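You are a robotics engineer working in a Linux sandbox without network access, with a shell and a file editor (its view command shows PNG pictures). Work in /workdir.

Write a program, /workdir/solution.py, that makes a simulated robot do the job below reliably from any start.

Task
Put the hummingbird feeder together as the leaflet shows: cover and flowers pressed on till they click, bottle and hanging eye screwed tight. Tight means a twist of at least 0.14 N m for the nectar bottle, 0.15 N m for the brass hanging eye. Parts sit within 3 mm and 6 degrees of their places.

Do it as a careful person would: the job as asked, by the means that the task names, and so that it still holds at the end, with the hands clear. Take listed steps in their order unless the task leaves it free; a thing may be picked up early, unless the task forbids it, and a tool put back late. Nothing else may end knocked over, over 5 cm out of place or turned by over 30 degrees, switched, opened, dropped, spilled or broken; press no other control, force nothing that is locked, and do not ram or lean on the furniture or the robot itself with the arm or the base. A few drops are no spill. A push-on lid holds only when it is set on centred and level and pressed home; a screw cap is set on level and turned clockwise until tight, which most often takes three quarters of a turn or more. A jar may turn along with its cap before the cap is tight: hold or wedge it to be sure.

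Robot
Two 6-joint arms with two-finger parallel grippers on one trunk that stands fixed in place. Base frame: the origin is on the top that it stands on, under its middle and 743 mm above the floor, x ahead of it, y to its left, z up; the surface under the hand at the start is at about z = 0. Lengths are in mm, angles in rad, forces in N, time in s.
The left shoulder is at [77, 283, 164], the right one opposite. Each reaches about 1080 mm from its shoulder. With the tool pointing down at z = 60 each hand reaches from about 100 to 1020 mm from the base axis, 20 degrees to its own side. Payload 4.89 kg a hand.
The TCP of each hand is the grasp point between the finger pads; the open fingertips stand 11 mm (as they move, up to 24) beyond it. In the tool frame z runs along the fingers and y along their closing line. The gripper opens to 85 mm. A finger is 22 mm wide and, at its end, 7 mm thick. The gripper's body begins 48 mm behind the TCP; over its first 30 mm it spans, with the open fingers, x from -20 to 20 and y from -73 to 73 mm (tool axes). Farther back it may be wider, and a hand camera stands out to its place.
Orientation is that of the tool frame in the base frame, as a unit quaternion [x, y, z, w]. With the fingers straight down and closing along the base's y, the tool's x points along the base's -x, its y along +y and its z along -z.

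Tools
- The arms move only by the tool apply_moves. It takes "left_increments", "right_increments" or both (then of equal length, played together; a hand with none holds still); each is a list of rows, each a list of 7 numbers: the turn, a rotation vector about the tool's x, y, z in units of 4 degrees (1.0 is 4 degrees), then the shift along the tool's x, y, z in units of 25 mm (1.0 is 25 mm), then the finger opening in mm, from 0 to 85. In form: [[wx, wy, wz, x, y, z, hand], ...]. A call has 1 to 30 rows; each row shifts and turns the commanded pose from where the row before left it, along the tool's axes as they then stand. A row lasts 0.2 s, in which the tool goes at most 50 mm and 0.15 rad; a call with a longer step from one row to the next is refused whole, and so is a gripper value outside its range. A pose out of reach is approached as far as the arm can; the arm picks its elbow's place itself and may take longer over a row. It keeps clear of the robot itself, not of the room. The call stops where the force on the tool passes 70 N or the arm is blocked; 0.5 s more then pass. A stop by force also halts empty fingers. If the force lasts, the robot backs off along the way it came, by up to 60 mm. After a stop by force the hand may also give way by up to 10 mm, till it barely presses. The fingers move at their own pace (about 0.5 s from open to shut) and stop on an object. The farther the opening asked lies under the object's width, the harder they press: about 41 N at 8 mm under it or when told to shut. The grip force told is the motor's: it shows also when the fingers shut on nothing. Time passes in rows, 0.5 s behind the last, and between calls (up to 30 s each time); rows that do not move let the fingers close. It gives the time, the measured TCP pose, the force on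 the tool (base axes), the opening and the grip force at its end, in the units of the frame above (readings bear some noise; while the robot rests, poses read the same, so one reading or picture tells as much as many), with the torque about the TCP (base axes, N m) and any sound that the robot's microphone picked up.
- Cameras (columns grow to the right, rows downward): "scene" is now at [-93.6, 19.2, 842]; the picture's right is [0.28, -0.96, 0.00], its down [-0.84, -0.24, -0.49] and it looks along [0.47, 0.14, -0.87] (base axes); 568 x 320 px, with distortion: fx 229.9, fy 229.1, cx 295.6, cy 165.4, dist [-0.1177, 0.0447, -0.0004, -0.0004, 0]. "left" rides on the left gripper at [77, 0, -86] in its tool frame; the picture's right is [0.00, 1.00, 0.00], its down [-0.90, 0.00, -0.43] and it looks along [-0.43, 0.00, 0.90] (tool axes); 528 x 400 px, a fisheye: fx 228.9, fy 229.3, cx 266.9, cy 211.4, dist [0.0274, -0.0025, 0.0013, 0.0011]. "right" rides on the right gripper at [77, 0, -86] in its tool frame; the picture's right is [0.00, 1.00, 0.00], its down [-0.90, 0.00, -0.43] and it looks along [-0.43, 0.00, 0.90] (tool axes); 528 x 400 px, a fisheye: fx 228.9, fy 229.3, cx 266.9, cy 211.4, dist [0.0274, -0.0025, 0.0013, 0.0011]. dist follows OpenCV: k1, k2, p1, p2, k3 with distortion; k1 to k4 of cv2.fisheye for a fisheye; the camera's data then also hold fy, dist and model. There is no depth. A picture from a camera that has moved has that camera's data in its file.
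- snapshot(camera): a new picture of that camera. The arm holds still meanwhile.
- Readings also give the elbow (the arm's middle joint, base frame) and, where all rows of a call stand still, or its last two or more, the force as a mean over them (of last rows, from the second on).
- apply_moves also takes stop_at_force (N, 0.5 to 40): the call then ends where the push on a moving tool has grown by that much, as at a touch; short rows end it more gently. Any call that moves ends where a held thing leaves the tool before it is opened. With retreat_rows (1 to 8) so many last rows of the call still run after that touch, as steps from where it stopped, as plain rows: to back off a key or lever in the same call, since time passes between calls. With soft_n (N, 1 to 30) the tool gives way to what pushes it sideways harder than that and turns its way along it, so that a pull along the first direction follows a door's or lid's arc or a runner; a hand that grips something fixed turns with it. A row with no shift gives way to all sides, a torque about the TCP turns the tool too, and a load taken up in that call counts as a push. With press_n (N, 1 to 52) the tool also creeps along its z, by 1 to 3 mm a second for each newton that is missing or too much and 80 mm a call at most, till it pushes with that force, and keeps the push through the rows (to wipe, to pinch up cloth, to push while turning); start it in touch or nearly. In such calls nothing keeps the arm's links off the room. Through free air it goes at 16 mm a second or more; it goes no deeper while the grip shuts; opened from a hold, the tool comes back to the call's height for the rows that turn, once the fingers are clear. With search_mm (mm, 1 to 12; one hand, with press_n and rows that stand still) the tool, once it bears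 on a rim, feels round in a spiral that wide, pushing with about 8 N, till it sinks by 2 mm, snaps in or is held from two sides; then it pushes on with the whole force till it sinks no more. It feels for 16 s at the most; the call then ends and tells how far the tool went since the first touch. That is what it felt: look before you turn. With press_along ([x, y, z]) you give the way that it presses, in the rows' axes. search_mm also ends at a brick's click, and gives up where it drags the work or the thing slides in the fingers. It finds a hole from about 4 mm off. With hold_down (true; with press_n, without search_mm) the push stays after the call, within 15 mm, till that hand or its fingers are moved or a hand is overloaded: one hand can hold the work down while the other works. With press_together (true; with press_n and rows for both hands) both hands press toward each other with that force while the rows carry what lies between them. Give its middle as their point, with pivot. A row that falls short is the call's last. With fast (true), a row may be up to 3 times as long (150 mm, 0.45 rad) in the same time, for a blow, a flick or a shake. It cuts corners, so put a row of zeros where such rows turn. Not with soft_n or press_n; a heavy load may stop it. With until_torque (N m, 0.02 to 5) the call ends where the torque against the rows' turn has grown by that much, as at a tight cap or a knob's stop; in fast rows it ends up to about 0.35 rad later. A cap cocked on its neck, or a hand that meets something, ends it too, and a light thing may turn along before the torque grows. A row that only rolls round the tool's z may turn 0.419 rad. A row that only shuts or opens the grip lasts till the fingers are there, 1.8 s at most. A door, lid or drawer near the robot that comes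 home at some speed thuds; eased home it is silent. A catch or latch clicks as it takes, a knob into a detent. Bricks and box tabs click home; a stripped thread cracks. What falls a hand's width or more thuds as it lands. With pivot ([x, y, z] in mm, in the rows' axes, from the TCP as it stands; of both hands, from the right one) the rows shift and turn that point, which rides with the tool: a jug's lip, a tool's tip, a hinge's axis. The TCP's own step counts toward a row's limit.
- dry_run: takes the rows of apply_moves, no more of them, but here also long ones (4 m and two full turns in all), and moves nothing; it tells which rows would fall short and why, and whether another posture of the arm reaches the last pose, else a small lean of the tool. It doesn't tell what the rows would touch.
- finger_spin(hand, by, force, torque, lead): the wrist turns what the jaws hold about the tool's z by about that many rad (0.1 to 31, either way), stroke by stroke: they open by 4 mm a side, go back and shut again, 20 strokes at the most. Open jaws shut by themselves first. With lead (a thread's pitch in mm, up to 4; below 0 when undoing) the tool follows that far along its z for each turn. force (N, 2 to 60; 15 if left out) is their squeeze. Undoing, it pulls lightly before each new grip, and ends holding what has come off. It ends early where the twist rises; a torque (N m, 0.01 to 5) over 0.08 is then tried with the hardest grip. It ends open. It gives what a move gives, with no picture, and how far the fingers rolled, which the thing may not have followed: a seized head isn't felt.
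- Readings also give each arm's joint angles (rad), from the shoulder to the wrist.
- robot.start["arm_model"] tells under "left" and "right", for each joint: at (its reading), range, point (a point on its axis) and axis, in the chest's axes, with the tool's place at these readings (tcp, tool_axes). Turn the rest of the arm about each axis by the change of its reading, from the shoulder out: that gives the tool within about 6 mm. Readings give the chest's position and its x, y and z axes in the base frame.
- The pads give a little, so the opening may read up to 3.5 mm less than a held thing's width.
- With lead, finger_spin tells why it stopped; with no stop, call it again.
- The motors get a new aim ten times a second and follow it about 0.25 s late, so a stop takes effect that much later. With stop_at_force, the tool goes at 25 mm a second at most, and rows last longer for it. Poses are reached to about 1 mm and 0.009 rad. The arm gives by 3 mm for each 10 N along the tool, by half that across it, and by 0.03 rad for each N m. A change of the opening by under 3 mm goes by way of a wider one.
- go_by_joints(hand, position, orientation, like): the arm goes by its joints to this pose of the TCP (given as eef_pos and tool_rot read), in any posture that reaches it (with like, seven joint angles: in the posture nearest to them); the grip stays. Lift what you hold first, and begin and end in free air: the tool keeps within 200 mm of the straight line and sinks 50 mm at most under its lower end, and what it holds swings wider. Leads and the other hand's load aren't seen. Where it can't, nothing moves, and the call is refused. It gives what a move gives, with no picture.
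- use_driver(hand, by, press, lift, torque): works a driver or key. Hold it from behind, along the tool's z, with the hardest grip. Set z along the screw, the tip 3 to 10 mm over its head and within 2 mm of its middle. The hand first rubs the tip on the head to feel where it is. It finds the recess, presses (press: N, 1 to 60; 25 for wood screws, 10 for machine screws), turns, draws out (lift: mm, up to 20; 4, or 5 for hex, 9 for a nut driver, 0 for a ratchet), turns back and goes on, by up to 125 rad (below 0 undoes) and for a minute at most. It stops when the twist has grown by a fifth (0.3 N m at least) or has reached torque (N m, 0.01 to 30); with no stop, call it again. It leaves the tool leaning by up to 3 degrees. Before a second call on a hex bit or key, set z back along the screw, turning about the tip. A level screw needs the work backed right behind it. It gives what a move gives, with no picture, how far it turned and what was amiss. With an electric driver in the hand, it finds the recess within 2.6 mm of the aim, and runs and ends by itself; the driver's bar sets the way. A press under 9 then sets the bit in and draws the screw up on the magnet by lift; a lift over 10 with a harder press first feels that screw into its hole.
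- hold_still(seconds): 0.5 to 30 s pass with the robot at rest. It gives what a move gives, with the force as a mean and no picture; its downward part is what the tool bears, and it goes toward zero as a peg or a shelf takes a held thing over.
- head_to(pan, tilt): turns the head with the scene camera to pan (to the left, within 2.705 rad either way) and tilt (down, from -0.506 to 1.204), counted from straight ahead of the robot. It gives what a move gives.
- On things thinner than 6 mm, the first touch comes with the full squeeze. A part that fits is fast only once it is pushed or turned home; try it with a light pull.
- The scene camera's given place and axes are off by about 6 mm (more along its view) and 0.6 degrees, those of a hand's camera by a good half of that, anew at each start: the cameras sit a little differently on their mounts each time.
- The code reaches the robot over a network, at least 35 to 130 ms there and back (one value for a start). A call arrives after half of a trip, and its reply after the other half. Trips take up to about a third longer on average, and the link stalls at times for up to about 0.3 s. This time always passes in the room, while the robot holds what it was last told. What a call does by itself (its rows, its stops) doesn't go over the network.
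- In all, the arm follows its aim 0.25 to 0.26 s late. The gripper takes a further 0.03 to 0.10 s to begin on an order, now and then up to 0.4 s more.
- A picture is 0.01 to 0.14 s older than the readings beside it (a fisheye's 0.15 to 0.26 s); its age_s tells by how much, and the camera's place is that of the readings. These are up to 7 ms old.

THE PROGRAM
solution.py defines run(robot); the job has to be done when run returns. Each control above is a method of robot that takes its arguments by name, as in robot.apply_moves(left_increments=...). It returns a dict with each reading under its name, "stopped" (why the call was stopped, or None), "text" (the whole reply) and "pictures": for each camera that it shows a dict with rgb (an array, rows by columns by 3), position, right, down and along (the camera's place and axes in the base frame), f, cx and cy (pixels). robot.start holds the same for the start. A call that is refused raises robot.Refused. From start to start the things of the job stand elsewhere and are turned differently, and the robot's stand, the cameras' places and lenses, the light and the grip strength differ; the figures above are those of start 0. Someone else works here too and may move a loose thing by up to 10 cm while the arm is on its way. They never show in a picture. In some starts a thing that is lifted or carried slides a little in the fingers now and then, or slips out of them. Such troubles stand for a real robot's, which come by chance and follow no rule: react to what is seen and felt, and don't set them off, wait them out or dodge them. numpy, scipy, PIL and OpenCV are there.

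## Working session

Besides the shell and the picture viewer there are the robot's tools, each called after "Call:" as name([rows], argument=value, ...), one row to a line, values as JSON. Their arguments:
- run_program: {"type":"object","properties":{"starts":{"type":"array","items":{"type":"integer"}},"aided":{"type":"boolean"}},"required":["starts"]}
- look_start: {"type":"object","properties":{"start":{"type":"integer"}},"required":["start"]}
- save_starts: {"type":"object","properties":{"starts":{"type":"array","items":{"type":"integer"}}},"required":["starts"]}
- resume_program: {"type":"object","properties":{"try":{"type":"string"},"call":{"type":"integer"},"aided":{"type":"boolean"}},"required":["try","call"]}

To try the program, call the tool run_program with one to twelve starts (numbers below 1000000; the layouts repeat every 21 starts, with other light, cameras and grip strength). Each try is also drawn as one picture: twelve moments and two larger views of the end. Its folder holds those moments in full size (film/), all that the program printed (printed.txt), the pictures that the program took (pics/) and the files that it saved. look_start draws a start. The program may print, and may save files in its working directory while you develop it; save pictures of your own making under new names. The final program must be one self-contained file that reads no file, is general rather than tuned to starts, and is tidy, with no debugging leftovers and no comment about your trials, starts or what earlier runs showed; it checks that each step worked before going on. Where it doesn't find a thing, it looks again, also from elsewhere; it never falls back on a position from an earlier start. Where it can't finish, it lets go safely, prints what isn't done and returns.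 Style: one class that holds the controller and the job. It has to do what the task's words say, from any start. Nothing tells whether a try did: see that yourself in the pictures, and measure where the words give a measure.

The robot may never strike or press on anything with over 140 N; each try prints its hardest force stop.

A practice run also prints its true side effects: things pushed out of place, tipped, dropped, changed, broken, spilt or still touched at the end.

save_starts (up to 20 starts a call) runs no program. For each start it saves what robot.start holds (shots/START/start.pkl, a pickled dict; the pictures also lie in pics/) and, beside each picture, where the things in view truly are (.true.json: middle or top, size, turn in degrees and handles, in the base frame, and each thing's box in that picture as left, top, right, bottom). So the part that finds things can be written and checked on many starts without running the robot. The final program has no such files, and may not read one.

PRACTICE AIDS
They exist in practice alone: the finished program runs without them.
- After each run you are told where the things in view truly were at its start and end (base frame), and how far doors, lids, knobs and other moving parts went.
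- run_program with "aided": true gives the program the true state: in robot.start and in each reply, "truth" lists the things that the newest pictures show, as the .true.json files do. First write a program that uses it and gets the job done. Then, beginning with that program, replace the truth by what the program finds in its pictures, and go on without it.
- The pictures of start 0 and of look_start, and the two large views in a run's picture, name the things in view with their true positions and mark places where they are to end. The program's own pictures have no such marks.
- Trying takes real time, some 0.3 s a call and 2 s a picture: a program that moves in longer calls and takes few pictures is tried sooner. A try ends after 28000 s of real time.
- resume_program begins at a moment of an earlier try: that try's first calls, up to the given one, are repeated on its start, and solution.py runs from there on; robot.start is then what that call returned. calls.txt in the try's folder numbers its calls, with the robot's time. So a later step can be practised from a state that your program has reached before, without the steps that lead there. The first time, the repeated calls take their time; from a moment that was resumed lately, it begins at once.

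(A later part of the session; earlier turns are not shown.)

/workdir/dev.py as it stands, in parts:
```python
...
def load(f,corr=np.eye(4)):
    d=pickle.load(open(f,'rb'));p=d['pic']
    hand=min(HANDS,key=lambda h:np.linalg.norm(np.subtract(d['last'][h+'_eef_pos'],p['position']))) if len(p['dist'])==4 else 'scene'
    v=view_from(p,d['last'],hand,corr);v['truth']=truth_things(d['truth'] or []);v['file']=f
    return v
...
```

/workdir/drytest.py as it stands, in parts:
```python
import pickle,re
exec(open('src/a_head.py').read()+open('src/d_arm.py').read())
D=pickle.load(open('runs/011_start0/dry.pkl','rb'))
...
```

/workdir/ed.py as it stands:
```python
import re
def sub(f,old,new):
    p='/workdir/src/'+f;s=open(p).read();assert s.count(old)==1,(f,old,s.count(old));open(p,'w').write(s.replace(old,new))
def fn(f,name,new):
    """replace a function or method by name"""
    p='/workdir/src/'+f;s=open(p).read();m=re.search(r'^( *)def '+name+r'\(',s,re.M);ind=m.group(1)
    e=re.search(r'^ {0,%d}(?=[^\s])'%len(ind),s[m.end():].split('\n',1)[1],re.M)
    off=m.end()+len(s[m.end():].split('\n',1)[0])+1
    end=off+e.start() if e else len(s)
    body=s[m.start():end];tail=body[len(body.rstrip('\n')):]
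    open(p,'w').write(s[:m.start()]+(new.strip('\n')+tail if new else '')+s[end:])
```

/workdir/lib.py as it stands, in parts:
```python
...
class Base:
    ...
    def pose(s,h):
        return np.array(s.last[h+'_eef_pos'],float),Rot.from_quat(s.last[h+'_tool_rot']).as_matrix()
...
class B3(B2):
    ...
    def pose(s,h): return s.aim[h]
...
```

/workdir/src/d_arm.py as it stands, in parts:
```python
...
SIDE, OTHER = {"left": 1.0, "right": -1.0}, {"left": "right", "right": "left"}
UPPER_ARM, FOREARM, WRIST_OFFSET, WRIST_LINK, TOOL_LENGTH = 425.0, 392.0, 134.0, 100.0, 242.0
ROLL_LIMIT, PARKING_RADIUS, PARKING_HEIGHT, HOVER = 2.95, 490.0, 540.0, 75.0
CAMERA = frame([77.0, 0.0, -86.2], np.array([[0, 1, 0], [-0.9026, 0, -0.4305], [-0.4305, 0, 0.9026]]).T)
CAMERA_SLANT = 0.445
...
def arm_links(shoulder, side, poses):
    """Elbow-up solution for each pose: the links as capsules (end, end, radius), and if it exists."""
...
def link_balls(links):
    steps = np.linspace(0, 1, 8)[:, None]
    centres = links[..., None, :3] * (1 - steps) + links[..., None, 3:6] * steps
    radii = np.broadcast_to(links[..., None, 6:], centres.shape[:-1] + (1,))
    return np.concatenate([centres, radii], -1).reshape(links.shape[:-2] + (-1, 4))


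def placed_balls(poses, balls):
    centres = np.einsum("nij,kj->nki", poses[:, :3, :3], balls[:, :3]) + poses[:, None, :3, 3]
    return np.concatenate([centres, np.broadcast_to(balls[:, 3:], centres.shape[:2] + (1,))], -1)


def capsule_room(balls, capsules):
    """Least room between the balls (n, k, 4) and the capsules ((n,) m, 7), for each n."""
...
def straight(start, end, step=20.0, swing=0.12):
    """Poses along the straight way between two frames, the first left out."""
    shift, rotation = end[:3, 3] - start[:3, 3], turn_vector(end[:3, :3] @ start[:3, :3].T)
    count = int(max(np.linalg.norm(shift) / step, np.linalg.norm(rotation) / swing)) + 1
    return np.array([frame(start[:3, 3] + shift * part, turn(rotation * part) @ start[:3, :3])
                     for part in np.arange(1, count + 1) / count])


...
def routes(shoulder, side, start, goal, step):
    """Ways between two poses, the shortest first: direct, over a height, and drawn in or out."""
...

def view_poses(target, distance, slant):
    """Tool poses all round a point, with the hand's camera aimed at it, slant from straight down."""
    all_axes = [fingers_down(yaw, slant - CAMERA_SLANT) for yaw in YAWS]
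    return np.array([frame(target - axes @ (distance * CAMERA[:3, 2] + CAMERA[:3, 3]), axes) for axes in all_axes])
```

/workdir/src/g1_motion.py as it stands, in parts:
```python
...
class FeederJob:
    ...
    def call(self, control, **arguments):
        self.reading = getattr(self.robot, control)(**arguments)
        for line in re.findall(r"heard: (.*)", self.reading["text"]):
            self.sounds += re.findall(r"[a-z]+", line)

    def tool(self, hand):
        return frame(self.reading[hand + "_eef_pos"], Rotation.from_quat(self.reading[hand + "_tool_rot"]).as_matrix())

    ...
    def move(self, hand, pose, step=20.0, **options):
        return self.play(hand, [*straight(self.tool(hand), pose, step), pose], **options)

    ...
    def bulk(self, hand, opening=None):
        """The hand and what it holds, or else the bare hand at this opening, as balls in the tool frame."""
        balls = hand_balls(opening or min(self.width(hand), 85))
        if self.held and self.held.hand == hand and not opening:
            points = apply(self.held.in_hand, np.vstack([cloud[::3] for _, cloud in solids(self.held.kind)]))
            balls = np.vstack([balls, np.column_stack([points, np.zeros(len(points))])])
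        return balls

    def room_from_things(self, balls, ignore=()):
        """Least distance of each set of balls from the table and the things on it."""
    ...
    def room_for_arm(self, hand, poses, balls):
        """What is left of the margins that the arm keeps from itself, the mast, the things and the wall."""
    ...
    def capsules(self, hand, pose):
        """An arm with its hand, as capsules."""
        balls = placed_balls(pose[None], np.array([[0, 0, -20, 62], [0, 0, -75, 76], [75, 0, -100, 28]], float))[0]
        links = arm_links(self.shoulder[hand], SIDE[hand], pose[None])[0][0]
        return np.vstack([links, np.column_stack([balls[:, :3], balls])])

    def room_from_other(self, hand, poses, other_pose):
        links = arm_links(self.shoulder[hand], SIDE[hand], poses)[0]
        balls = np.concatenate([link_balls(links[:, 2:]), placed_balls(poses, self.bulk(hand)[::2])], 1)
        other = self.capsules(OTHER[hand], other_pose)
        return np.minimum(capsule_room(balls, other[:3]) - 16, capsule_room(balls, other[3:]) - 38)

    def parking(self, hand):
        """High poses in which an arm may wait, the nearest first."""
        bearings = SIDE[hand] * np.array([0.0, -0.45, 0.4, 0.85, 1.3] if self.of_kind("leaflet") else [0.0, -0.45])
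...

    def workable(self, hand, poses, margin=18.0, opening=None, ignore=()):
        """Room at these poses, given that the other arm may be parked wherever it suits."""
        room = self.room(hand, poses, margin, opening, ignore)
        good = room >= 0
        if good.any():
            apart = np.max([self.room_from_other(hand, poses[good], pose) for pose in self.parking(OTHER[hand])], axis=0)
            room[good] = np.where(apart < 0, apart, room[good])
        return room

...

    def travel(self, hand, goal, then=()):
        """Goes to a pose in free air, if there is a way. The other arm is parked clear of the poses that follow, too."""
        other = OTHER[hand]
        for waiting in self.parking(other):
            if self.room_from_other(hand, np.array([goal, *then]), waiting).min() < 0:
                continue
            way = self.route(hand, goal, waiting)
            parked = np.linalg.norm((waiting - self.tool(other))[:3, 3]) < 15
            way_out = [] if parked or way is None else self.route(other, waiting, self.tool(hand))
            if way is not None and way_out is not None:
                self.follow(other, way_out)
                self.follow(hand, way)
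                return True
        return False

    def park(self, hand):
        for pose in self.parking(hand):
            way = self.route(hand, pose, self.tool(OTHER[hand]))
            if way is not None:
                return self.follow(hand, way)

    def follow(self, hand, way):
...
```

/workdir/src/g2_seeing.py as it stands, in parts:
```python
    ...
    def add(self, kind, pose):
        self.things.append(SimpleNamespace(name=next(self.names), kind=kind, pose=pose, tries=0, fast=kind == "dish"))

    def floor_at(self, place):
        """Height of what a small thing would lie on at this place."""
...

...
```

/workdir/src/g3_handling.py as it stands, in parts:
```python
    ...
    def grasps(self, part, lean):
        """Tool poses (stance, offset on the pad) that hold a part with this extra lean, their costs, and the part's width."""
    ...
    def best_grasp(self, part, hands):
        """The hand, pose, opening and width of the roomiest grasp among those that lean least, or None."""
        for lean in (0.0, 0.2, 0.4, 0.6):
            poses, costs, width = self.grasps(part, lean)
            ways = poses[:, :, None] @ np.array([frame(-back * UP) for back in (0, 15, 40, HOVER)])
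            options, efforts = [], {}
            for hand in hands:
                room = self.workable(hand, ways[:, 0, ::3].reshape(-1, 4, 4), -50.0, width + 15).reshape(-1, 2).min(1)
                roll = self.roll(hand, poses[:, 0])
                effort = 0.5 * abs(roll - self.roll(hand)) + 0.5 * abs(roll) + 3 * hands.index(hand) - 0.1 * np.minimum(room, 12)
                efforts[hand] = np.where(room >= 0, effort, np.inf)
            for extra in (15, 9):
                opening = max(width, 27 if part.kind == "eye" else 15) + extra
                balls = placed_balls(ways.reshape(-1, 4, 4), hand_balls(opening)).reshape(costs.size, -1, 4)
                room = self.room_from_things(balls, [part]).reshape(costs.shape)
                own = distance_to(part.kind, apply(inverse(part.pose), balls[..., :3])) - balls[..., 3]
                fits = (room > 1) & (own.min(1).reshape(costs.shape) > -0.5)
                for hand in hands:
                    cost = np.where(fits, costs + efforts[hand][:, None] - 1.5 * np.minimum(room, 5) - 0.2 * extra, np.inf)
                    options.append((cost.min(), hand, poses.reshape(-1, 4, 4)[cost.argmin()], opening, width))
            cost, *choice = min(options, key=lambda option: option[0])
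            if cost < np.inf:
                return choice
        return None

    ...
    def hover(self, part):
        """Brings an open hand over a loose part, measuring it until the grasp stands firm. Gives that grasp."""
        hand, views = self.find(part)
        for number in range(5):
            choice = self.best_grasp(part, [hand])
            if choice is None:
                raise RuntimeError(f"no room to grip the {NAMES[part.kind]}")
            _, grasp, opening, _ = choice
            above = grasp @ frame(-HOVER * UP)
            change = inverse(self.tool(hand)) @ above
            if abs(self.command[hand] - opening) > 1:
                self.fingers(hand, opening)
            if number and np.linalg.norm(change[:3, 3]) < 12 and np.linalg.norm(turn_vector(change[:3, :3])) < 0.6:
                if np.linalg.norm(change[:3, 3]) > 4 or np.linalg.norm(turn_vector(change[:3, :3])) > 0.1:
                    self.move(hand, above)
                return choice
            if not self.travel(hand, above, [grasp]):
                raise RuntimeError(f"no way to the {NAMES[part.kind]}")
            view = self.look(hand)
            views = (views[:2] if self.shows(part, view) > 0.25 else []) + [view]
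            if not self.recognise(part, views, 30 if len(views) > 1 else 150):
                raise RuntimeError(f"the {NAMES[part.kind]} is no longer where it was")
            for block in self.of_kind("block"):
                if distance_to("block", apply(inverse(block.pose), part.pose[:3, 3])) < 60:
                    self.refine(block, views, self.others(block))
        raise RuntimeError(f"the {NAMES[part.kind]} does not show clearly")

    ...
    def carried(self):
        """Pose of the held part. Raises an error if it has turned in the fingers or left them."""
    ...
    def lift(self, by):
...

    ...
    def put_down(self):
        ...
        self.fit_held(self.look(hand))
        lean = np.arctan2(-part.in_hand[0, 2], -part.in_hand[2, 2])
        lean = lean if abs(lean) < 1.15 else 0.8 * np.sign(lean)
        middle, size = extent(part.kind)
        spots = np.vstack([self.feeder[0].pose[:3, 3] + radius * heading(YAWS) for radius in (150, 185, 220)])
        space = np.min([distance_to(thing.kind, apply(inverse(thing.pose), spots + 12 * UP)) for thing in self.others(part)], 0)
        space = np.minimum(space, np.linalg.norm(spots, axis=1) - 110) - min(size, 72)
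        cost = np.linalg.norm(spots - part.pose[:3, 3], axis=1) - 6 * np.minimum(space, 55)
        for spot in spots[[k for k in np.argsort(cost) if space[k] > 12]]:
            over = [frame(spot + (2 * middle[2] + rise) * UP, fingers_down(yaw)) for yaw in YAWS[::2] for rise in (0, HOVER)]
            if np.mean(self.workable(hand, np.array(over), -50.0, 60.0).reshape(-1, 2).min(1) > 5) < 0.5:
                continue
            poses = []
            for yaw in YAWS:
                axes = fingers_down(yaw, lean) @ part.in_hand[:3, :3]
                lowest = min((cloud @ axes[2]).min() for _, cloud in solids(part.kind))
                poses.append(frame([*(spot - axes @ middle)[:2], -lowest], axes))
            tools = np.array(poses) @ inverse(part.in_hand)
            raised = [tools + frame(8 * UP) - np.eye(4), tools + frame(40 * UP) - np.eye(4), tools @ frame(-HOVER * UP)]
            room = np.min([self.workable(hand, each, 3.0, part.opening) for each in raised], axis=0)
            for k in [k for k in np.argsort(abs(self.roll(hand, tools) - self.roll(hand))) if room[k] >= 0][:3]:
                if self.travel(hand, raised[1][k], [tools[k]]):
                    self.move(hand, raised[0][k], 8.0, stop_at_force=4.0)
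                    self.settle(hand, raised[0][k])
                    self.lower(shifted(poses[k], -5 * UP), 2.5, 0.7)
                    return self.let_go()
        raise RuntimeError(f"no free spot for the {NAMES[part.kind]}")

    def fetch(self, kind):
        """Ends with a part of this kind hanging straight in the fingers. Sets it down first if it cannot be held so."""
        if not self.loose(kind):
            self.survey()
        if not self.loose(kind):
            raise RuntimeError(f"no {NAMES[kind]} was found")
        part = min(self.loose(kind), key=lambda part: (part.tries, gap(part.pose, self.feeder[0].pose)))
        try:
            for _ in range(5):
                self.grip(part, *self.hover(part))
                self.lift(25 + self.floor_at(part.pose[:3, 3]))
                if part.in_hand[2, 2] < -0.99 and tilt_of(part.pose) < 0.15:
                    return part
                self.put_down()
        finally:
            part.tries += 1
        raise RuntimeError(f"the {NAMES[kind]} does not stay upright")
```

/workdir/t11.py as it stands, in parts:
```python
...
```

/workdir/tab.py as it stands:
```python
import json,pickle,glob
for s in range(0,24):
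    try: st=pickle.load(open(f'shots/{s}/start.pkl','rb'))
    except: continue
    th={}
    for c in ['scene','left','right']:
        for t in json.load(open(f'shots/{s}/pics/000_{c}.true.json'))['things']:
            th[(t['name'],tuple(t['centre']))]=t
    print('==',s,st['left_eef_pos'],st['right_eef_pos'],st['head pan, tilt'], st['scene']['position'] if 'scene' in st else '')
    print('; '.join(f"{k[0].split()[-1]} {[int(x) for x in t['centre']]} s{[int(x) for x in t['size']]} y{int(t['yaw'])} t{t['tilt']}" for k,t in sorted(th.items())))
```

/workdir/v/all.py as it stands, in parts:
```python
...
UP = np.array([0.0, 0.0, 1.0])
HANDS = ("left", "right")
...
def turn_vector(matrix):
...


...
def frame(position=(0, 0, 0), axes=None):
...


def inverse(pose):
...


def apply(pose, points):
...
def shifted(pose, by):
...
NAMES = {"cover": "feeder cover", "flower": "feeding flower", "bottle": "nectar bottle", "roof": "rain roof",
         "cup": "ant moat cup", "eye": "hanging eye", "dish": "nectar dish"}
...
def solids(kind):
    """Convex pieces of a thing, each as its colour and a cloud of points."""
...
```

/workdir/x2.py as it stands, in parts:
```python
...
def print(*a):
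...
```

```bash
cd /workdir; cat src/c_camera.py src/e_vision.py src/f_edges.py
```

```text
# ---------------------------------------------------------------- cameras

def nudge(step):
    """The frame of a small shift and turn."""
    return frame(step[:3], turn(step[3:]))


def project(view, points, pose=None):
    """Pixels of points given in the base frame, for the view's own camera pose or another."""
    local = apply(inverse(view["pose"] if pose is None else pose), points)
    k, radius = view["dist"], np.hypot(local[..., 0], local[..., 1]) + 1e-9
    angle = np.arctan2(radius, local[..., 2])
    if view["hand"]:
        scaled = angle * (1 + k[0] * angle ** 2 + k[1] * angle ** 4 + k[2] * angle ** 6 + k[3] * angle ** 8)
    else:
        flat = np.tan(np.minimum(angle, 1.1))
        scaled = flat * (1 + k[0] * flat ** 2 + k[1] * flat ** 4)
    return local[..., :2] * (scaled / radius)[..., None] * view["focal"] + view["centre"]


def rays(view, pixels):
    """Directions in the base frame along which these pixels look."""
    offset = (np.asarray(pixels, float) - view["centre"]) / view["focal"]
    radius = np.linalg.norm(offset, axis=-1) + 1e-9
    angles = np.linspace(0, 1.7 if view["hand"] else 1.1, 400)
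    fan = project(view, np.stack([np.sin(angles), 0 * angles, np.cos(angles)], -1), np.eye(4))
    angle = np.interp(radius, (fan[:, 0] - view["centre"][0]) / view["focal"][0], angles)
    return np.concatenate([offset * (np.sin(angle) / radius)[..., None], np.cos(angle)[..., None]], -1) @ view["pose"][:3, :3].T


def at_height(view, pixels, height):
    direction = rays(view, pixels)
    return view["pose"][:3, 3] + direction * ((height - view["pose"][2, 3]) / np.minimum(direction[..., 2:], -1e-3))


def sample(image, pixels):
    grid = np.asarray(pixels, np.float32).reshape(-1, pixels.shape[-2], 2)
    return cv2.remap(image, grid, None, cv2.INTER_LINEAR).reshape(pixels.shape[:-1] + image.shape[2:])


def behind_fingers(view, points):
    """Which points the gripper hides from its own camera."""
    hidden = np.zeros(points.shape[:-1], bool)
    if not view["hand"]:
        return hidden
    half, tip = view["opening"] / 2, fingertip(view["opening"])
    boxes = [([-11.5, half + 0.5, tip - 40], [11.5, half + 9, tip + 1]), ([-14, half, tip - 62], [14, half + 14, tip - 33]),
             ([-20, half - 2, -75], [20, half + 28, tip - 55]), ([-20, 0, -110], [20, 60, -54])]
    start = apply(inverse(view["tool"]), view["pose"][:3, 3])
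    span = apply(inverse(view["tool"]), points) - start + 1e-9
    for (low, high), side in itertools.product(boxes, ([1, 1, 1], [1, -1, 1])):
        a, b = (np.multiply(low, side) - start) / span, (np.multiply(high, side) - start) / span
        enter, leave = np.minimum(a, b).max(-1), np.maximum(a, b).min(-1)
        hidden |= (enter < leave) & (enter < 1) & (leave > 0)
    return hidden


def make_view(picture, correction, robot, hand=None, tool=None, opening=None):
    """A picture with its camera, the pixels that the fingers leave free, and how far away the robot's balls cover them."""
    axes = Rotation.from_matrix(np.array([picture[key] for key in ("right", "down", "along")], float).T).as_matrix()
    view = dict(pose=frame(picture["position"], axes) @ correction, rgb=np.asarray(picture["rgb"], np.float32),
                focal=np.array([picture["f"], picture["fy"]]), centre=np.array([picture["cx"], picture["cy"]]),
                dist=picture["dist"], hand=hand, tool=tool, opening=opening)
    rows, columns = view["rgb"].shape[:2]
    camera = view["pose"][:3, 3]
    direction = rays(view, np.stack(np.meshgrid(np.arange(0, columns, 4), np.arange(0, rows, 4)), -1) + 1.5)
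    free = ~behind_fingers(view, camera + 1000 * direction) & (direction @ axes[:, 2] > (0.42 if hand else 0.5))
    distance = np.linalg.norm(robot[:, :3] - camera, axis=1)
    covers = direction @ (robot[:, :3] - camera).T > np.sqrt(np.maximum(distance ** 2 - robot[:, 3] ** 2, 0))
    depth = np.where(covers, distance, 5000.0).min(-1)
    ground = camera[:2] - direction[..., :2] * camera[2] / np.minimum(direction[..., 2:], -1e-3)
    view["table"] = free & (depth > 4000) & (abs(ground - [300, 120]) < [240, 400]).all(-1)
    for key, coarse in (("free", free), ("depth", depth)):
        view[key] = cv2.resize(coarse.astype(np.float32), (columns, rows), interpolation=cv2.INTER_NEAREST)
    return view


def uncovered(view, pixels, distance):
    """How free of the robot these pixels are, for things at this distance."""
    return sample(view["free"], pixels) * (sample(view["depth"], pixels) > distance)


# ---------------------------------------------------------------- finding things by colour

# Hue from, hue to (degrees), least and most saturation, with the table taken as white.
COLOURS = {"red": (-16, 11, 0.42, 2), "copper": (11, 25, 0.42, 2), "wood": (21, 35, 0.45, 2), "yellow": (35, 62, 0.4, 2),
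           "brass": (34, 62, 0.36, 2), "green": (85, 190, 0.16, 2), "pink": (-70, 9, 0.14, 0.68), "ink": (-20, 30, 0.3, 2)}
# Spots (across, up) on the leaflet's face: the green dish, the big round roof, other drawings; blank paper.
SPOTS = [(-155, 185), (103, 40), (-52, 198), (52, 183), (-153, 128), (-52, 118), (-100, 52), (-100, 25), (-52, 91)]
BLANKS = [(155, 120), (0, 40), (-165, 40), (48, 35), (160, 40), (-103, 122), (0, 120), (105, 110), (112, 195), (-50, 45)]
SIGHT_STEPS = np.concatenate([np.geomspace(2, 60, 16), np.arange(75, 300, 15), np.arange(300, 800, 40)])


def develop(view):
    """Adds hue, saturation and value against the table's white, brightness against the table nearby, and edge tones."""
    pixels = view["rgb"][::4, ::4][view["table"]] + 1.0
    plain = pixels[np.log(pixels).std(1) < 0.2]
    plain = plain[plain.mean(1) > 0.6 * np.percentile(plain.mean(1), 80)] if len(plain) > 50 else np.full((1, 3), 160.0)
    balanced = cv2.GaussianBlur(view["rgb"], (0, 0), 0.6) / np.median(plain, 0).astype(np.float32)
    _, saturation, value = view["hsv"] = cv2.split(cv2.cvtColor(balanced, cv2.COLOR_RGB2HSV))
    grey = (saturation < 0.3) * view["free"] + 1e-4
    nearby = cv2.GaussianBlur(value * grey, (0, 0), 7) / cv2.GaussianBlur(grey, (0, 0), 7)
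    view["bright"] = np.clip((value / (nearby + 1e-3) - 0.7) / 0.25, 0, 1)
    view["tones"] = balanced @ np.array([[0.17, 0.17, 0.17], [1, -1, 0], [0.5, 0.5, -1]], np.float32).T
    return view


def evidence(view, colour):
    """How much each pixel looks like this colour, from 0 to 1."""
    if colour not in view:
        (hue, saturation, value), (first, last, least, most) = view["hsv"], COLOURS[colour]
        inside = (last - first) / 2 - abs(wrap(hue - (first + last) / 2, 360))
        steps = [inside / 6, (saturation - least) / (0.6 * least), (most - saturation) / 0.15, (value - 0.14) / 0.08]
        shade = {"yellow": 0.7 + 0.3 * view["bright"], "brass": 1 - 0.45 * view["bright"]}.get(colour, 1)
        view[colour] = (np.clip(np.min(steps, axis=0) + 0.5, 0, 1) * shade * view["free"]).astype(np.float32)
    return view[colour]


def hidden(points, camera, things, slack=-0.7):
    """Which points lie behind one of these things, as seen from the camera."""
    span = camera - points
    reach = np.minimum(SIGHT_STEPS / np.linalg.norm(span, axis=-1, keepdims=True), 0.9)
    ray = points[..., None, :] + reach[..., None] * span[..., None, :]
    blocked = np.zeros(points.shape[:-1], bool)
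    for thing in things:
        local = apply(inverse(thing.pose), ray)
        blocked |= (distance_to(thing.kind, local, False) < slack).any(-1)
        if thing.kind == "roof":
            low, high = local[..., 0, :], apply(inverse(thing.pose), camera)
            crossing = low + (high - low) * (low[..., 2:] / (low[..., 2:] - high[2] + 1e-9))
            blocked |= (low[..., 2] < -1) & (high[2] > 0) & (np.linalg.norm(crossing, axis=-1) < 73)
    return blocked


def in_sight(view, points, things=()):
    camera, pixels = view["pose"][:3, 3], project(view, points)
    framed = ((pixels > 3) & (pixels < np.array(view["free"].shape[::-1]) - 4)).all(-1)
    framed &= unit(points - camera) @ view["pose"][:3, 2] > (0.43 if view["hand"] else 0.5)
    framed &= sample(view["depth"], pixels) > np.linalg.norm(points - camera, axis=-1)
    return framed & ~behind_fingers(view, points) & ~hidden(points, camera, things)


def window(view, kind, pose):
    """The colours round a thing's place in a picture, enlarged or shrunk to a handy size."""
    middle, radius = middle_of(kind, pose), extent(kind)[1]
    if tilt_of(pose) > 0.3:
        middle = patch_of(kind, pose)
    distance = np.linalg.norm(middle - view["pose"][:3, 3])
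    zoom = 20 / (view["focal"][0] * radius / distance)
    corner = project(view, middle) - 40 / zoom
    pixels = np.stack(np.meshgrid(np.arange(80), np.arange(80)), -1) / zoom + corner
    free = uncovered(view, pixels, distance)
    colours = {colour: free * sample(evidence(view, colour), pixels) for colour in dict(solids(kind))}
    return dict(view=view, corner=corner, zoom=zoom, colours=colours, any=np.max(list(colours.values()), axis=0),
                free=free, weight=min(1.0, 12 * radius / distance))


def likeness(windows, kind, pose, doubt=0.0):
    """Overlap of a thing's outline with its colours, averaged over the views in which it shows."""
    total, weights, clouds = 0.0, doubt + 1e-6, solids(kind)
    points = apply(pose, np.vstack([cloud for _, cloud in clouds]))
    for part in windows:
        pixels = np.round((project(part["view"], points) - part["corner"]) * part["zoom"] * 16).astype(np.int32)
        mask, first, colours = np.zeros((80, 80), np.uint8), 0, list(part["colours"])
        for colour, cloud in clouds:
            cv2.fillConvexPoly(mask, cv2.convexHull(pixels[first:first + len(cloud)]), 1 + colours.index(colour), shift=4)
            first += len(cloud)
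        around = (cv2.dilate(mask, np.ones((9, 9), np.uint8)) > 0) & (mask == 0)
        area = part["free"][mask > 0].sum()
        inside = sum(part["colours"][colour][mask == 1 + number].sum() for number, colour in enumerate(colours))
        weight = part["weight"] * area / max(np.count_nonzero(mask), 1)
        total += weight * (inside / (area + 1e-6) - part["any"][around].sum() / (part["free"][around].sum() + 1))
        weights += weight
    return total / weights


def climb(score, start, steps, halvings=3):
    """Pattern search for a peak of the score. Gives its height and its place."""
    place, steps = np.array(start, float), np.diag(steps)
    best = score(place)
    for _ in range(halvings + 1):
        for _ in range(6):
            before = best
            for step in steps:
                for trial in (place + step, place - step):
                    value = score(trial)
                    if value > best:
                        best, place = value, trial
                        break
            if best == before:
                break
        steps = steps / 2
    return best, place


def blobs(view, colour, height, smallest, largest):
    """Places at this height of the patches of a colour whose thickness is right, as radii in mm."""
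    depth = cv2.GaussianBlur(cv2.distanceTransform((evidence(view, colour) > 0.3).astype(np.uint8), cv2.DIST_L2, 3), (0, 0), 0.8)
    rows, columns = np.nonzero((depth >= cv2.dilate(depth, np.ones((7, 7), np.uint8))) & (depth > 0.55))
    points = at_height(view, np.column_stack([columns, rows]), height)
    radius = depth[rows, columns] * np.linalg.norm(points - view["pose"][:3, 3], axis=1) / view["focal"][0]
    return points[(radius > smallest) & (radius < largest) & (np.hypot(points[:, 0] - 200, points[:, 1] - 100) < 720)]


def patch_of(kind, pose):
    """The middle of the coloured patch that a thing is found by."""
    return apply(pose, SHAPES[kind]["blob"][1] * UP)


def resting(kind, place, tilt, bearing, floor=0.0):
    """Pose of a thing that rests on the floor with its patch over this place and its axis tipped towards a bearing."""
    axes = turn(UP * bearing) @ turn([0, tilt, 0]) @ turn(UP * np.pi / 2)
    lowest = min((cloud @ axes[2]).min() for _, cloud in solids(kind))
    return frame([*(place[:2] - axes[:2, 2] * SHAPES[kind]["blob"][1]), floor - lowest], axes)


def candidates(kind, views, things, tilt=0.0, floor=0.0, wanted=lambda place: True):
    """Wanted places where the views agree on a thing of this kind at this tilt, the likeliest first, as (score, pose)."""
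    colour, _, radius = SHAPES[kind]["blob"]
    height, seeds = patch_of(kind, resting(kind, UP, tilt, 0.0, floor))[2], []
    for seed in np.vstack([blobs(view, colour, height, 0.25 * radius, 1.7 * radius) for view in views]):
        if all(np.linalg.norm(seed - other) > 0.6 * radius for other in seeds) and wanted(seed):
            seeds.append(seed)
    sideways = 0 < tilt < 3
    bearings = np.arange(8) * np.pi / (4 if sideways else 8) if sideways or kind in ("block", "eye") else [0.0]
    sights = np.array([in_sight(view, np.reshape(seeds, (-1, 3)), things) for view in views]).T if seeds else []
    starts = []
    for seed, sight in zip(seeds, sights):
        windows = [window(view, kind, resting(kind, seed, tilt, 0.0, floor)) for view, shows in zip(views, sight) if shows]
        doubt = 0.5 * np.mean([part["weight"] for part in windows] or [1]) * (len(views) > 2)
        scores = [likeness(windows, kind, resting(kind, seed, tilt, bearing, floor), doubt) for bearing in bearings]
        starts += [(scores[k], windows, doubt, [*seed[:2], bearings[k]]) for k in np.argsort(scores)[::-1][:1 + 3 * sideways]]
    found, free = [], 2 + (len(bearings) > 1)
    for _, windows, doubt, start in sorted(starts, key=lambda start: -start[0])[:4 if radius > 30 else 10]:
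        def pose_at(place):
            return resting(kind, place, tilt, [*place, 0.0][2], floor)
        score, place = climb(lambda place: likeness(windows, kind, pose_at(place), doubt), start[:free],
                             [0.3 * radius, 0.3 * radius, 0.3][:free])
        found.append((score, pose_at(place)))
    kept = []
    for score, pose in sorted(found, key=lambda entry: -entry[0]):
        if all(np.linalg.norm(patch_of(kind, pose) - patch_of(kind, other)) > 1.5 * radius for _, other in kept):
            kept.append((score, pose))
    return kept


def find_leaflet(views, in_front):
    """The share of the leaflet's drawings that agrees with the views, and its pose, which leaves these points in front."""
    flat = np.array(SPOTS + BLANKS, float)
    face = np.column_stack([flat[:, 0], LEAFLET_SLOPE * flat[:, 1] - LEAFLET[1], flat[:, 1]])
    maps = [{colour: cv2.GaussianBlur(evidence(view, colour), (0, 0), 1.5) for colour in ("ink", "green")} for view in views]

    def score(places):
        places = np.reshape(places, (-1, 3))
        across, back = heading(places[:, 2])[:, None], heading(places[:, 2] + np.pi / 2)[:, None]
        points = (places * [1, 1, 0])[:, None] + face[:, :1] * across + face[:, 1:2] * back + face[:, 2:] * UP
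        total, seen = np.zeros((2,) + points.shape[:2])
        for view, colours in zip(views, maps):
            pixels = project(view, points)
            facing = unit(view["pose"][:3, 3] - points[:, 1]) * (LEAFLET_SLOPE * UP - back[:, 0])
            shows = uncovered(view, pixels, np.linalg.norm(points - view["pose"][:3, 3], axis=-1))
            shows *= facing.sum(1, keepdims=True) > 0.25
            value = sample(colours["ink"], pixels)
            value[:, 0] = sample(colours["green"], pixels[:, :1])[:, 0]
            total, seen = total + shows * value, seen + shows
        share = total / (seen + 0.3)
        behind = (((in_front - places[:, None]) * back).sum(-1) > -40).any(1)
        return share[:, :len(SPOTS)].mean(1) - 1.5 * share[:, len(SPOTS):].mean(1) - behind

    disc = face[1]
    anchors = np.vstack([blobs(view, "ink", disc[2], 10, 40) for view in views] + [np.zeros((1, 3))])
    yaws = np.arange(72) * np.pi / 36
    offsets = disc[0] * heading(yaws) + disc[1] * heading(yaws + np.pi / 2)
    places = ((anchors[:, None] - offsets) * [1, 1, 0] + yaws[:, None] * UP).reshape(-1, 3)
    best, place = max((climb(lambda place: score(place)[0], start, [6, 6, 0.04], 2)
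                       for start in places[np.argsort(-score(places))[:3]]), key=lambda entry: entry[0])
    return best, frame([*place[:2], 0], turn(UP * place[2]))


# ---------------------------------------------------------------- measuring things by their edges

def nearest_edges(view, pixels, normals, reach):
    """For each pixel, how far along its normal the likeliest edge lies, and how clear that edge is (0 to 1)."""
    offsets = np.arange(-reach - 1.5, reach + 1.6, 0.5)
    tones = sample(view["tones"], pixels[:, None] + offsets[:, None] * normals[:, None])
    change, offsets = np.linalg.norm(tones[:, 4:] - tones[:, :-4], axis=-1), offsets[2:-2]
    before, here, after = change[:, :-2], change[:, 1:-1], change[:, 2:]
    merit = np.sqrt(here) * ((here >= before) & (here > after)) * np.exp(-(offsets[1:-1] / reach) ** 2)
    pick = np.arange(len(pixels)), merit.argmax(1)
    fraction = 0.25 * (after - before)[pick] / np.maximum((2 * here - before - after)[pick], 1e-6)
    return offsets[1:-1][pick[1]] + np.clip(fraction, -0.3, 0.3), np.clip(here[pick] / 0.12, 0, 1) ** 2 * (merit[pick] > 0)


def pixel_rates(view, points, normals, pivot):
    """How fast points move along their normals in the picture, for each shift along and turn about the pivot's axes."""
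    axes = pivot[:3, :3].T
    moves = np.concatenate([np.broadcast_to(axes, (len(points), 3, 3)), np.cross(axes, (points - pivot[:3, 3])[:, None])], 1)
    return ((project(view, points[:, None] + 1e-4 * moves) - project(view, points)[:, None]) * normals[:, None]).sum(-1) * 1e4


def fit_edges(views, groups, scene, camera_spread=None, reaches=(5, 3, 2, 1.5)):
    """Moves groups of things until their edges lie on those in the views. Gives the share of edges that agrees.

    A group is (things, pivot, spread): it moves as one, by shifts along and turns about the pivot's axes that are
    about as large as the six spreads. With camera_spread the views' one camera is corrected too.
    """
    spread = np.concatenate([group[2] for group in groups] + [camera_spread or np.zeros(6)]) + 1e-6
    moved, sights, agreement = np.zeros(len(spread)), [], 0.0
    for view, (number, (members, pivot, _)) in itertools.product(views, enumerate(groups)):
        for thing in members:
            points, tangents = edges_of(thing.kind, apply(inverse(thing.pose), view["pose"][:3, 3]))
            shows = in_sight(view, apply(thing.pose, points), [thing] + [other for other in scene if other is not thing])
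            if shows.sum() > 4:
                sights.append((view, number, pivot, thing, points[shows], tangents[shows]))
    for reach in reaches if sights else ():
        rates, misses, weights = [], [], []
        for view, number, pivot, thing, local, tangents in sights:
            points = apply(thing.pose, local)
            pixels = project(view, points)
            normals = unit(project(view, apply(thing.pose, local + 0.1 * tangents)) - pixels)[:, ::-1] * [1, -1]
            rate = np.zeros((len(points), len(spread)))
            rate[:, 6 * number:6 * number + 6] = pixel_rates(view, points, normals, pivot)
            rate[:, -6:] = -pixel_rates(view, points, normals, view["pose"])
            for series, value in zip((rates, misses, weights), (rate, *nearest_edges(view, pixels, normals, reach))):
                series.append(value)
        rates, misses, weights = np.vstack(rates) * spread, np.concatenate(misses), np.concatenate(weights)
        step = np.zeros(len(spread))
        for scale in np.array([0.7, 0.4, 0.3, 0.3]) * reach:
            trusted = rates.T * weights / (1 + ((misses - rates @ step) / scale) ** 2) ** 2
            step = np.linalg.solve(trusted @ rates + np.eye(len(spread)), trusted @ misses - moved)
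        moved += step
        agreement = np.mean((weights > 0.1) & (abs(misses - rates @ step) < 0.8))
        steps = (step * spread).reshape(-1, 6)
        for (members, pivot, _), motion in zip(groups, steps):
            for thing in members:
                thing.pose = pivot @ nudge(motion) @ inverse(pivot) @ thing.pose
        for view in views:
            view["pose"] = view["pose"] @ nudge(steps[-1])
    return agreement


def spin_into_place(views, things):
    """Turns things about the first one's axis until their spokes, holes and flowers lie on edges in the views."""
    centre, curves = frame(things[0].pose[:3, 3]), []
    for thing in things:
        shape = SHAPES[thing.kind]
        marks = [(points + side * radius * np.cross(tangents, UP), tangents)
                 for points, tangents, radius in shape.get("tubes", [])[1:] for side in (-1, 1)]
        marks += [circle(13.3, 20.5, 20), circle(2.4, 15.5, 12)] if thing.kind == "flower" else shape.get("lines", [])
        curves += [apply(inverse(centre) @ thing.pose, [points, points + 0.1 * tangents]) for points, tangents in marks]
    spins = np.arange(-120, 120) * np.pi / 120
    points, ahead = np.einsum("sij,cpj->cspi", turn(spins[:, None] * UP), np.concatenate(curves, 1)) + centre[:3, 3]
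    clarity = np.zeros(len(spins))
    for view in views:
        pixels = project(view, points)
        normals = 1.2 * unit(project(view, ahead) - pixels)[..., ::-1] * [1, -1]
        change = np.linalg.norm(sample(view["tones"], pixels + normals) - sample(view["tones"], pixels - normals), axis=-1)
        clarity += (np.minimum(change, 0.2) * sample(view["free"], pixels + normals) * sample(view["free"], pixels - normals)).sum(1)
    best = spins[np.argmax(clarity)]
    best = max(wrap(best + YAWS[::6]), key=lambda spin: np.interp(spin, spins, clarity) * (1 - 0.1 * abs(spin)))
    for thing in things:
        thing.pose = centre @ frame(axes=turn(UP * best)) @ inverse(centre) @ thing.pose
```

```bash
cd /workdir; python3 - <<'E'
exec(open('ed.py').read())
f='g1_motion.py'
fn(f,'play','''
    def rows(self, hand, start, poses):
        steps = [inverse(before) @ pose for before, pose in zip([start, *poses], poses)]
        return {hand + "_increments": [[*map(float, turn_vector(step[:3, :3]) / np.radians(4)), *map(float, step[:3, 3] / 25),
                                        float(self.command[hand])] for step in steps]}

    def in_reach(self, hand, poses):
        return "fall short" not in self.robot.dry_run(**self.rows(hand, self.tool(hand), poses))["text"]

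    def play(self, hand, poses, **options):
        """Goes through these poses, a row for each. Tells whether the move was stopped."""
        for first in range(0, len(poses), 30):
            start = self.tool(hand)
            if first and np.linalg.norm((poses[first - 1] - start)[:3, 3]) > 6:
                start = poses[first - 1]
            self.call("apply_moves", **self.rows(hand, start, poses[first:first + 30]), **options)
            if self.reading["stopped"]:
                return True
        return False
''')
sub(f,'''            points = apply(self.held.in_hand, np.vstack([cloud[::3] for _, cloud in solids(self.held.kind)]))
''','''            points = apply(self.held.in_hand, np.vstack([cloud[::3] for _, cloud in solids(self.held.kind)[:8]]))
''')
fn(f,'room_from_other','''
    def room_from_other(self, hand, poses, other_pose):
        links = arm_links(self.shoulder[hand], SIDE[hand], poses)[0]
        balls = np.concatenate([link_balls(links[:, 2:]), placed_balls(poses, self.bulk(hand))], 1)
        return capsule_room(balls, self.capsules(OTHER[hand], other_pose)) - 38
''')
fn(f,'workable','''
    def workable(self, hand, poses, margin=18.0, opening=None, squeeze=0.0):
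        """Room at these poses, given that the other arm may be parked wherever it suits and be passed closer by squeeze."""
        room = self.room(hand, poses, margin, opening)
        good = room >= 0
        if good.any():
            apart = np.max([self.room_from_other(hand, poses[good], pose) for pose in self.parking(OTHER[hand])], axis=0)
            room[good] = np.minimum(apart + squeeze, room[good])
        return room
''')
fn(f,'room','''
    def room(self, hand, poses, margin=18.0, opening=None):
        balls = self.bulk(hand, opening)
        return np.minimum(self.room_for_arm(hand, poses, balls), self.room_from_things(placed_balls(poses, balls)) - margin)
''')
fn(f,'route','''
    def ways(self, hand, goal):
        """Ways to the goal that are clear of all but the other arm."""
        step = 25.0 if self.held and self.held.hand == hand else 40.0
        for poses in routes(self.shoulder[hand], SIDE[hand], self.tool(hand), goal, step):
            if passable(poses, lambda some: self.room(hand, some)):
                yield poses

    def route(self, hand, ways, other_pose):
        """The first of these ways that is clear of the other arm, or None."""
        return next((poses[1:] for poses in ways if passable(poses, lambda some: self.room_from_other(hand, some, other_pose))), None)
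''')
fn(f,'travel','''
    def travel(self, hand, goal, then=()):
        """Goes to a pose in free air, if there is a way. The other arm is parked clear of the poses that follow, too."""
        other, ends = OTHER[hand], np.array([goal, *then])
        places = [(min(self.room_from_other(hand, ends, pose).min(), 0), pose) for pose in self.parking(other)]
        places = sorted([place for place in places if place[0] >= -SQUEEZE], key=lambda place: -place[0])
        for (_, waiting), ways in zip(places, itertools.tee(self.ways(hand, goal), len(places))):
            way = self.route(hand, ways, waiting)
            parked = np.linalg.norm((waiting - self.tool(other))[:3, 3]) < 15
            way_out = [] if parked or way is None else self.route(other, self.ways(other, waiting), self.tool(hand))
            if way is not None and way_out is not None:
                self.follow(other, way_out)
                self.follow(hand, way)
                return True
        return False
''')
sub(f,"way = self.route(hand, pose, self.tool(OTHER[hand]))","way = self.route(hand, self.ways(hand, pose), self.tool(OTHER[hand]))")
sub('d_arm.py','''def view_poses(''','''def passable(poses, room_at):
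    """Whether a way is clear, or at least no tighter than its ends are. Tries a few of its poses first."""
    for some in (np.concatenate([poses[:-1:5], poses[-1:]]), poses):
        room = room_at(some)
        from_ends = np.linalg.norm(some[:, None, :3, 3] - some[[0, -1], :3, 3], axis=-1)
        if (room < np.minimum(room[[0, -1]] - 1.5 + 0.1 * from_ends, 0).min(1)).any():
            return False
    return True


def view_poses(''')
sub('d_arm.py','''ROLL_LIMIT, PARKING_RADIUS, PARKING_HEIGHT, HOVER = 2.95, 490.0, 540.0, 75.0
''','''ROLL_LIMIT, PARKING_RADIUS, PARKING_HEIGHT, HOVER, SQUEEZE = 2.95, 490.0, 540.0, 75.0, 22.0
''')
f='g3_handling.py'
sub(f,'''        for lean in (0.0, 0.2, 0.4, 0.6):
            poses, costs, width = self.grasps(part, lean)
''','''        for squeeze, lean in itertools.product((0.0, SQUEEZE), (0.0, 0.2, 0.4, 0.6)):
            poses, costs, width = self.grasps(part, lean)
''')
sub(f,'''-50.0, width + 15).reshape(-1, 2).min(1)
''','''-50.0, width + 15, squeeze).reshape(-1, 2).min(1)
                for tool_z in part.shunned[hand]:
                    room[poses[:, 0, :3, 2] @ tool_z > 0.985] = -1
''')
sub(f,'''            if choice is None:
                raise RuntimeError(f"no room to grip the {NAMES[part.kind]}")
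''','''            if choice is None:
                part.shunned[hand].clear()
                raise RuntimeError(f"no room to grip the {NAMES[part.kind]}")
''')
sub(f,'''                    self.move(hand, above)
                return choice
            if not self.travel(hand, above, [grasp]):
                raise RuntimeError(f"no way to the {NAMES[part.kind]}")
''','''                    self.move(hand, above)
                if self.in_reach(hand, straight(above, grasp)):
                    return choice
            if there or not self.travel(hand, above, [grasp]):
                part.shunned[hand].append(grasp[:3, 2])
                raise RuntimeError(f"no way to the {NAMES[part.kind]}")
''')
sub(f,'''            if number and np.linalg.norm(change[:3, 3]) < 12 and np.linalg.norm(turn_vector(change[:3, :3])) < 0.6:
''','''            there = number and np.linalg.norm(change[:3, 3]) < 12 and np.linalg.norm(turn_vector(change[:3, :3])) < 0.6
            if there:
''')
sub(f,'''                self.lift(25 + self.floor_at(part.pose[:3, 3]))
''','''                raised = shifted(self.tool(part.hand), (12 + self.floor_at(part.pose[:3, 3])) * UP)
                self.play(part.hand, [*straight(self.tool(part.hand), raised, 6.0), *straight(raised, raised @ frame(-55 * UP), 12.0)])
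                self.carried()
''')
sub(f,'''        for spot in spots[[k for k in np.argsort(cost) if space[k] > 12]]:
''','''        tries = 0
        for spot in spots[[k for k in np.argsort(cost) if space[k] > 12]]:
''')
sub(f,'''if room[k] >= 0][:3]:
                if self.travel(hand, raised[1][k], [tools[k]]):
''','''if room[k] >= 0][:6:3]:
                tries += 1
                if tries < 16 and self.travel(hand, raised[1][k], [tools[k]]):
''')
sub('g2_seeing.py','''pose=pose, tries=0, fast=kind == "dish"))''','''pose=pose, tries=0, fast=kind == "dish",
                                           shunned={hand: [] for hand in HANDS}))''')
E
grep -n "ignore\|\.route(" src/*.py; python3 t11.py
```

```text
src/g1_motion.py:89:    def room_from_things(self, balls, ignore=()):
src/g1_motion.py:93:            if thing is not self.held and thing not in ignore:
src/g1_motion.py:161:            way = self.route(hand, ways, waiting)
src/g1_motion.py:163:            way_out = [] if parked or way is None else self.route(other, self.ways(other, waiting), self.tool(hand))
src/g1_motion.py:172:            way = self.route(hand, self.ways(hand, pose), self.tool(OTHER[hand]))
0: roR11 cuR coR flR flR flL flR boR eyR 2.6s
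1: roL cuR coR flR flR flR flR boR eyL 2.3s
2: roL cuR23 coR flR flR flR flR boR eyR 2.9s
3: roL cuR coR flR flR flR flR11 boR eyR 3.0s
4: roR11 cuR coR flR23 flL flR34 flL boR eyR 3.9s
5: roL cuR23 coR flR flR flR flR boR eyR23 3.6s
6: roL11 cuR coR flR flR flR flR boR eyR 2.6s
7: roL cuR23 coR flR flR flR flR boR eyL 3.0s
8: roL cuR coR flL flR flR flR boR eyR 2.1s
9: roL cuR23 coR flR flR flR flR boR eyR 3.2s
10: roL cuR11 coR11 flR flR flR flR boR eyR 2.9s
11: roL cuR34 coR flR flR flR flR boR eyR 3.5s
12: roL cuL coR flR flR flR flR boR eyR 2.2s
13: roL cuR34 coR flR flR flR flR boR eyL 2.9s
14: roR cuL coR flR flR flR flR boR eyR34 2.6s
15: roR cuR coR flR flR flR flR boR eyR34 2.6s
16: roL11 cuR coR flR flR flR flR boR eyR 2.6s
17: roL11 cuR coR flR flR flR flR boR eyL 2.4s
18: roR cuR coR flR flR flR flR boR eyR 2.1s
19: roL cuR34 coR flR flR flR flR boR eyL 3.3s
20: roL cuR coR flR flR flR flR boR eyR 2.1s
```

```bash
cd /workdir; python3 tab.py | grep -A1 -E "^== (14|15|18|35|36|39|5|26|13|34) " | grep -o -E "^== [0-9]+|leaflet [^;]*" | tr '\n' ' '; ls runs
```

```text
== 5 == 13 == 14 == 15 == 18 002_start1
004_start0
005_start0
006_start0
007_start0
008_start0
009_start4
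009_start7
010_start0
011_start0
012_start15
013_start0
014_start0
015_start0
016_start0
017_start0
018_start0
019_start0
020_start15
020_start4
020_start7
021_start22
021_start24
021_start25
021_start26
021_start28
021_start30
021_start32
021_start35
021_start36
021_start37
021_start39
021_start41
022_start0
023_start0
023_start7
024_start3
025_start3
026_start25
```

Call:
look_start(start=14)

```text
t: 0.0
left_eef_pos: [501.6, 599.6, 301.3]
left_tool_rot: [0.0, 1.0, 0.0, 0.0]
left_wrist_force: [-0.1, -0.2, 0.4]
left_ft_torque: [0.01, -0.01, 0.01]
left_opening: 85.3
left_grip_force: 0.1
left_joint angles: [-0.67, -0.075, 0.0, 1.759, 1.684, 1.571, -0.67]
left_elbow: [40.9, 395.4, 588.3]
right_eef_pos: [386.0, 44.0, 347.9]
right_tool_rot: [-0.001, 1.0, 0.0, 0.0]
right_wrist_force: [-1.0, -0.2, 0.3]
right_ft_torque: [0.02, 0.0, 0.02]
right_opening: 85.3
right_grip_force: 0.0
right_joint angles: [0.719, 0.138, 0.0, 1.419, 1.559, 1.571, 0.719]
right_elbow: [102.5, -376.0, 584.0]
chest position: [-0.1, 0.0, 164.0]
chest axes: [[1.0, 0.0004, 0.0], [-0.0004, 1.0, 0.0], [0.0, 0.0, 1.0]]
head pan, tilt: [-0.284, 1.201]
pictures: runs/027_start14/pics/000_scene.png, runs/027_start14/pics/000_right.png, runs/027_start14/pics/000_left.png
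```

View /workdir/runs/027_start14/pics/000_scene.png

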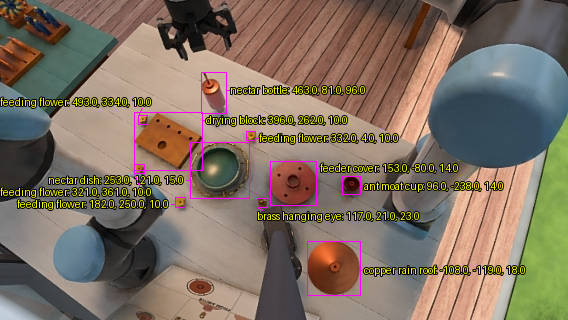

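```bash
cd /workdir; python3 - <<'E'
import pickle,glob
for d in sorted(glob.glob('runs/021_*')):
    L={}
    for f in glob.glob(d+'/*.pkl'):
        x=pickle.load(open(f,'rb'))
        for t in x.get('truth') or []:
            if 'leaflet' in t['name']:L=(t['centre'],t['yaw'])
    print(d,L)
E
cat t3.py
```

```text
runs/021_start22 ([633.0, 449.0, 133.0], -108.0)
runs/021_start24 ([611.0, 308.0, 133.0], -97.0)
runs/021_start25 ([504.0, 352.0, 133.0], -86.0)
runs/021_start26 ([621.0, 471.0, 133.0], -92.0)
runs/021_start28 ([564.0, 377.0, 133.0], -77.0)
runs/021_start30 ([625.0, 382.0, 133.0], -93.0)
runs/021_start32 ([629.0, 403.0, 133.0], -97.0)
runs/021_start35 {}
runs/021_start36 ([-199.0, 92.0, 133.0], 54.0)
runs/021_start37 ([657.0, 361.0, 133.0], -86.0)
runs/021_start39 {}
runs/021_start41 ([631.0, 373.0, 133.0], -89.0)
exec(open('/workdir/dev.py').read())
for d in sorted(glob.glob(sys.argv[1]+'*')):
    if len(sys.argv)>2 and d.split('start')[1] not in sys.argv[2:]:continue
    JOB.things=[];t0=time.time();V=[load(f) for f in sorted(glob.glob(d+'/*survey*.pkl'))];T=truth_things(pickle.load(open(d+'/all.pk','rb')))
    JOB.identify(V,False);out=d[-2:]
    for th in JOB.things:
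        t=min(T,key=lambda t:np.linalg.norm(t['centre'][:2]-th.pose[:2,3]));e=np.linalg.norm(t['centre'][:2]-th.pose[:2,3])
        out+=f" {th.kind[:3]}"+(f"{e:.0f}" if t['kind']==th.kind and e<25 else '['+(t['kind'][:2] if e<40 else 'x')+']')
    print(out,JOB.missing(),f'{time.time()-t0:.0f}s')
```

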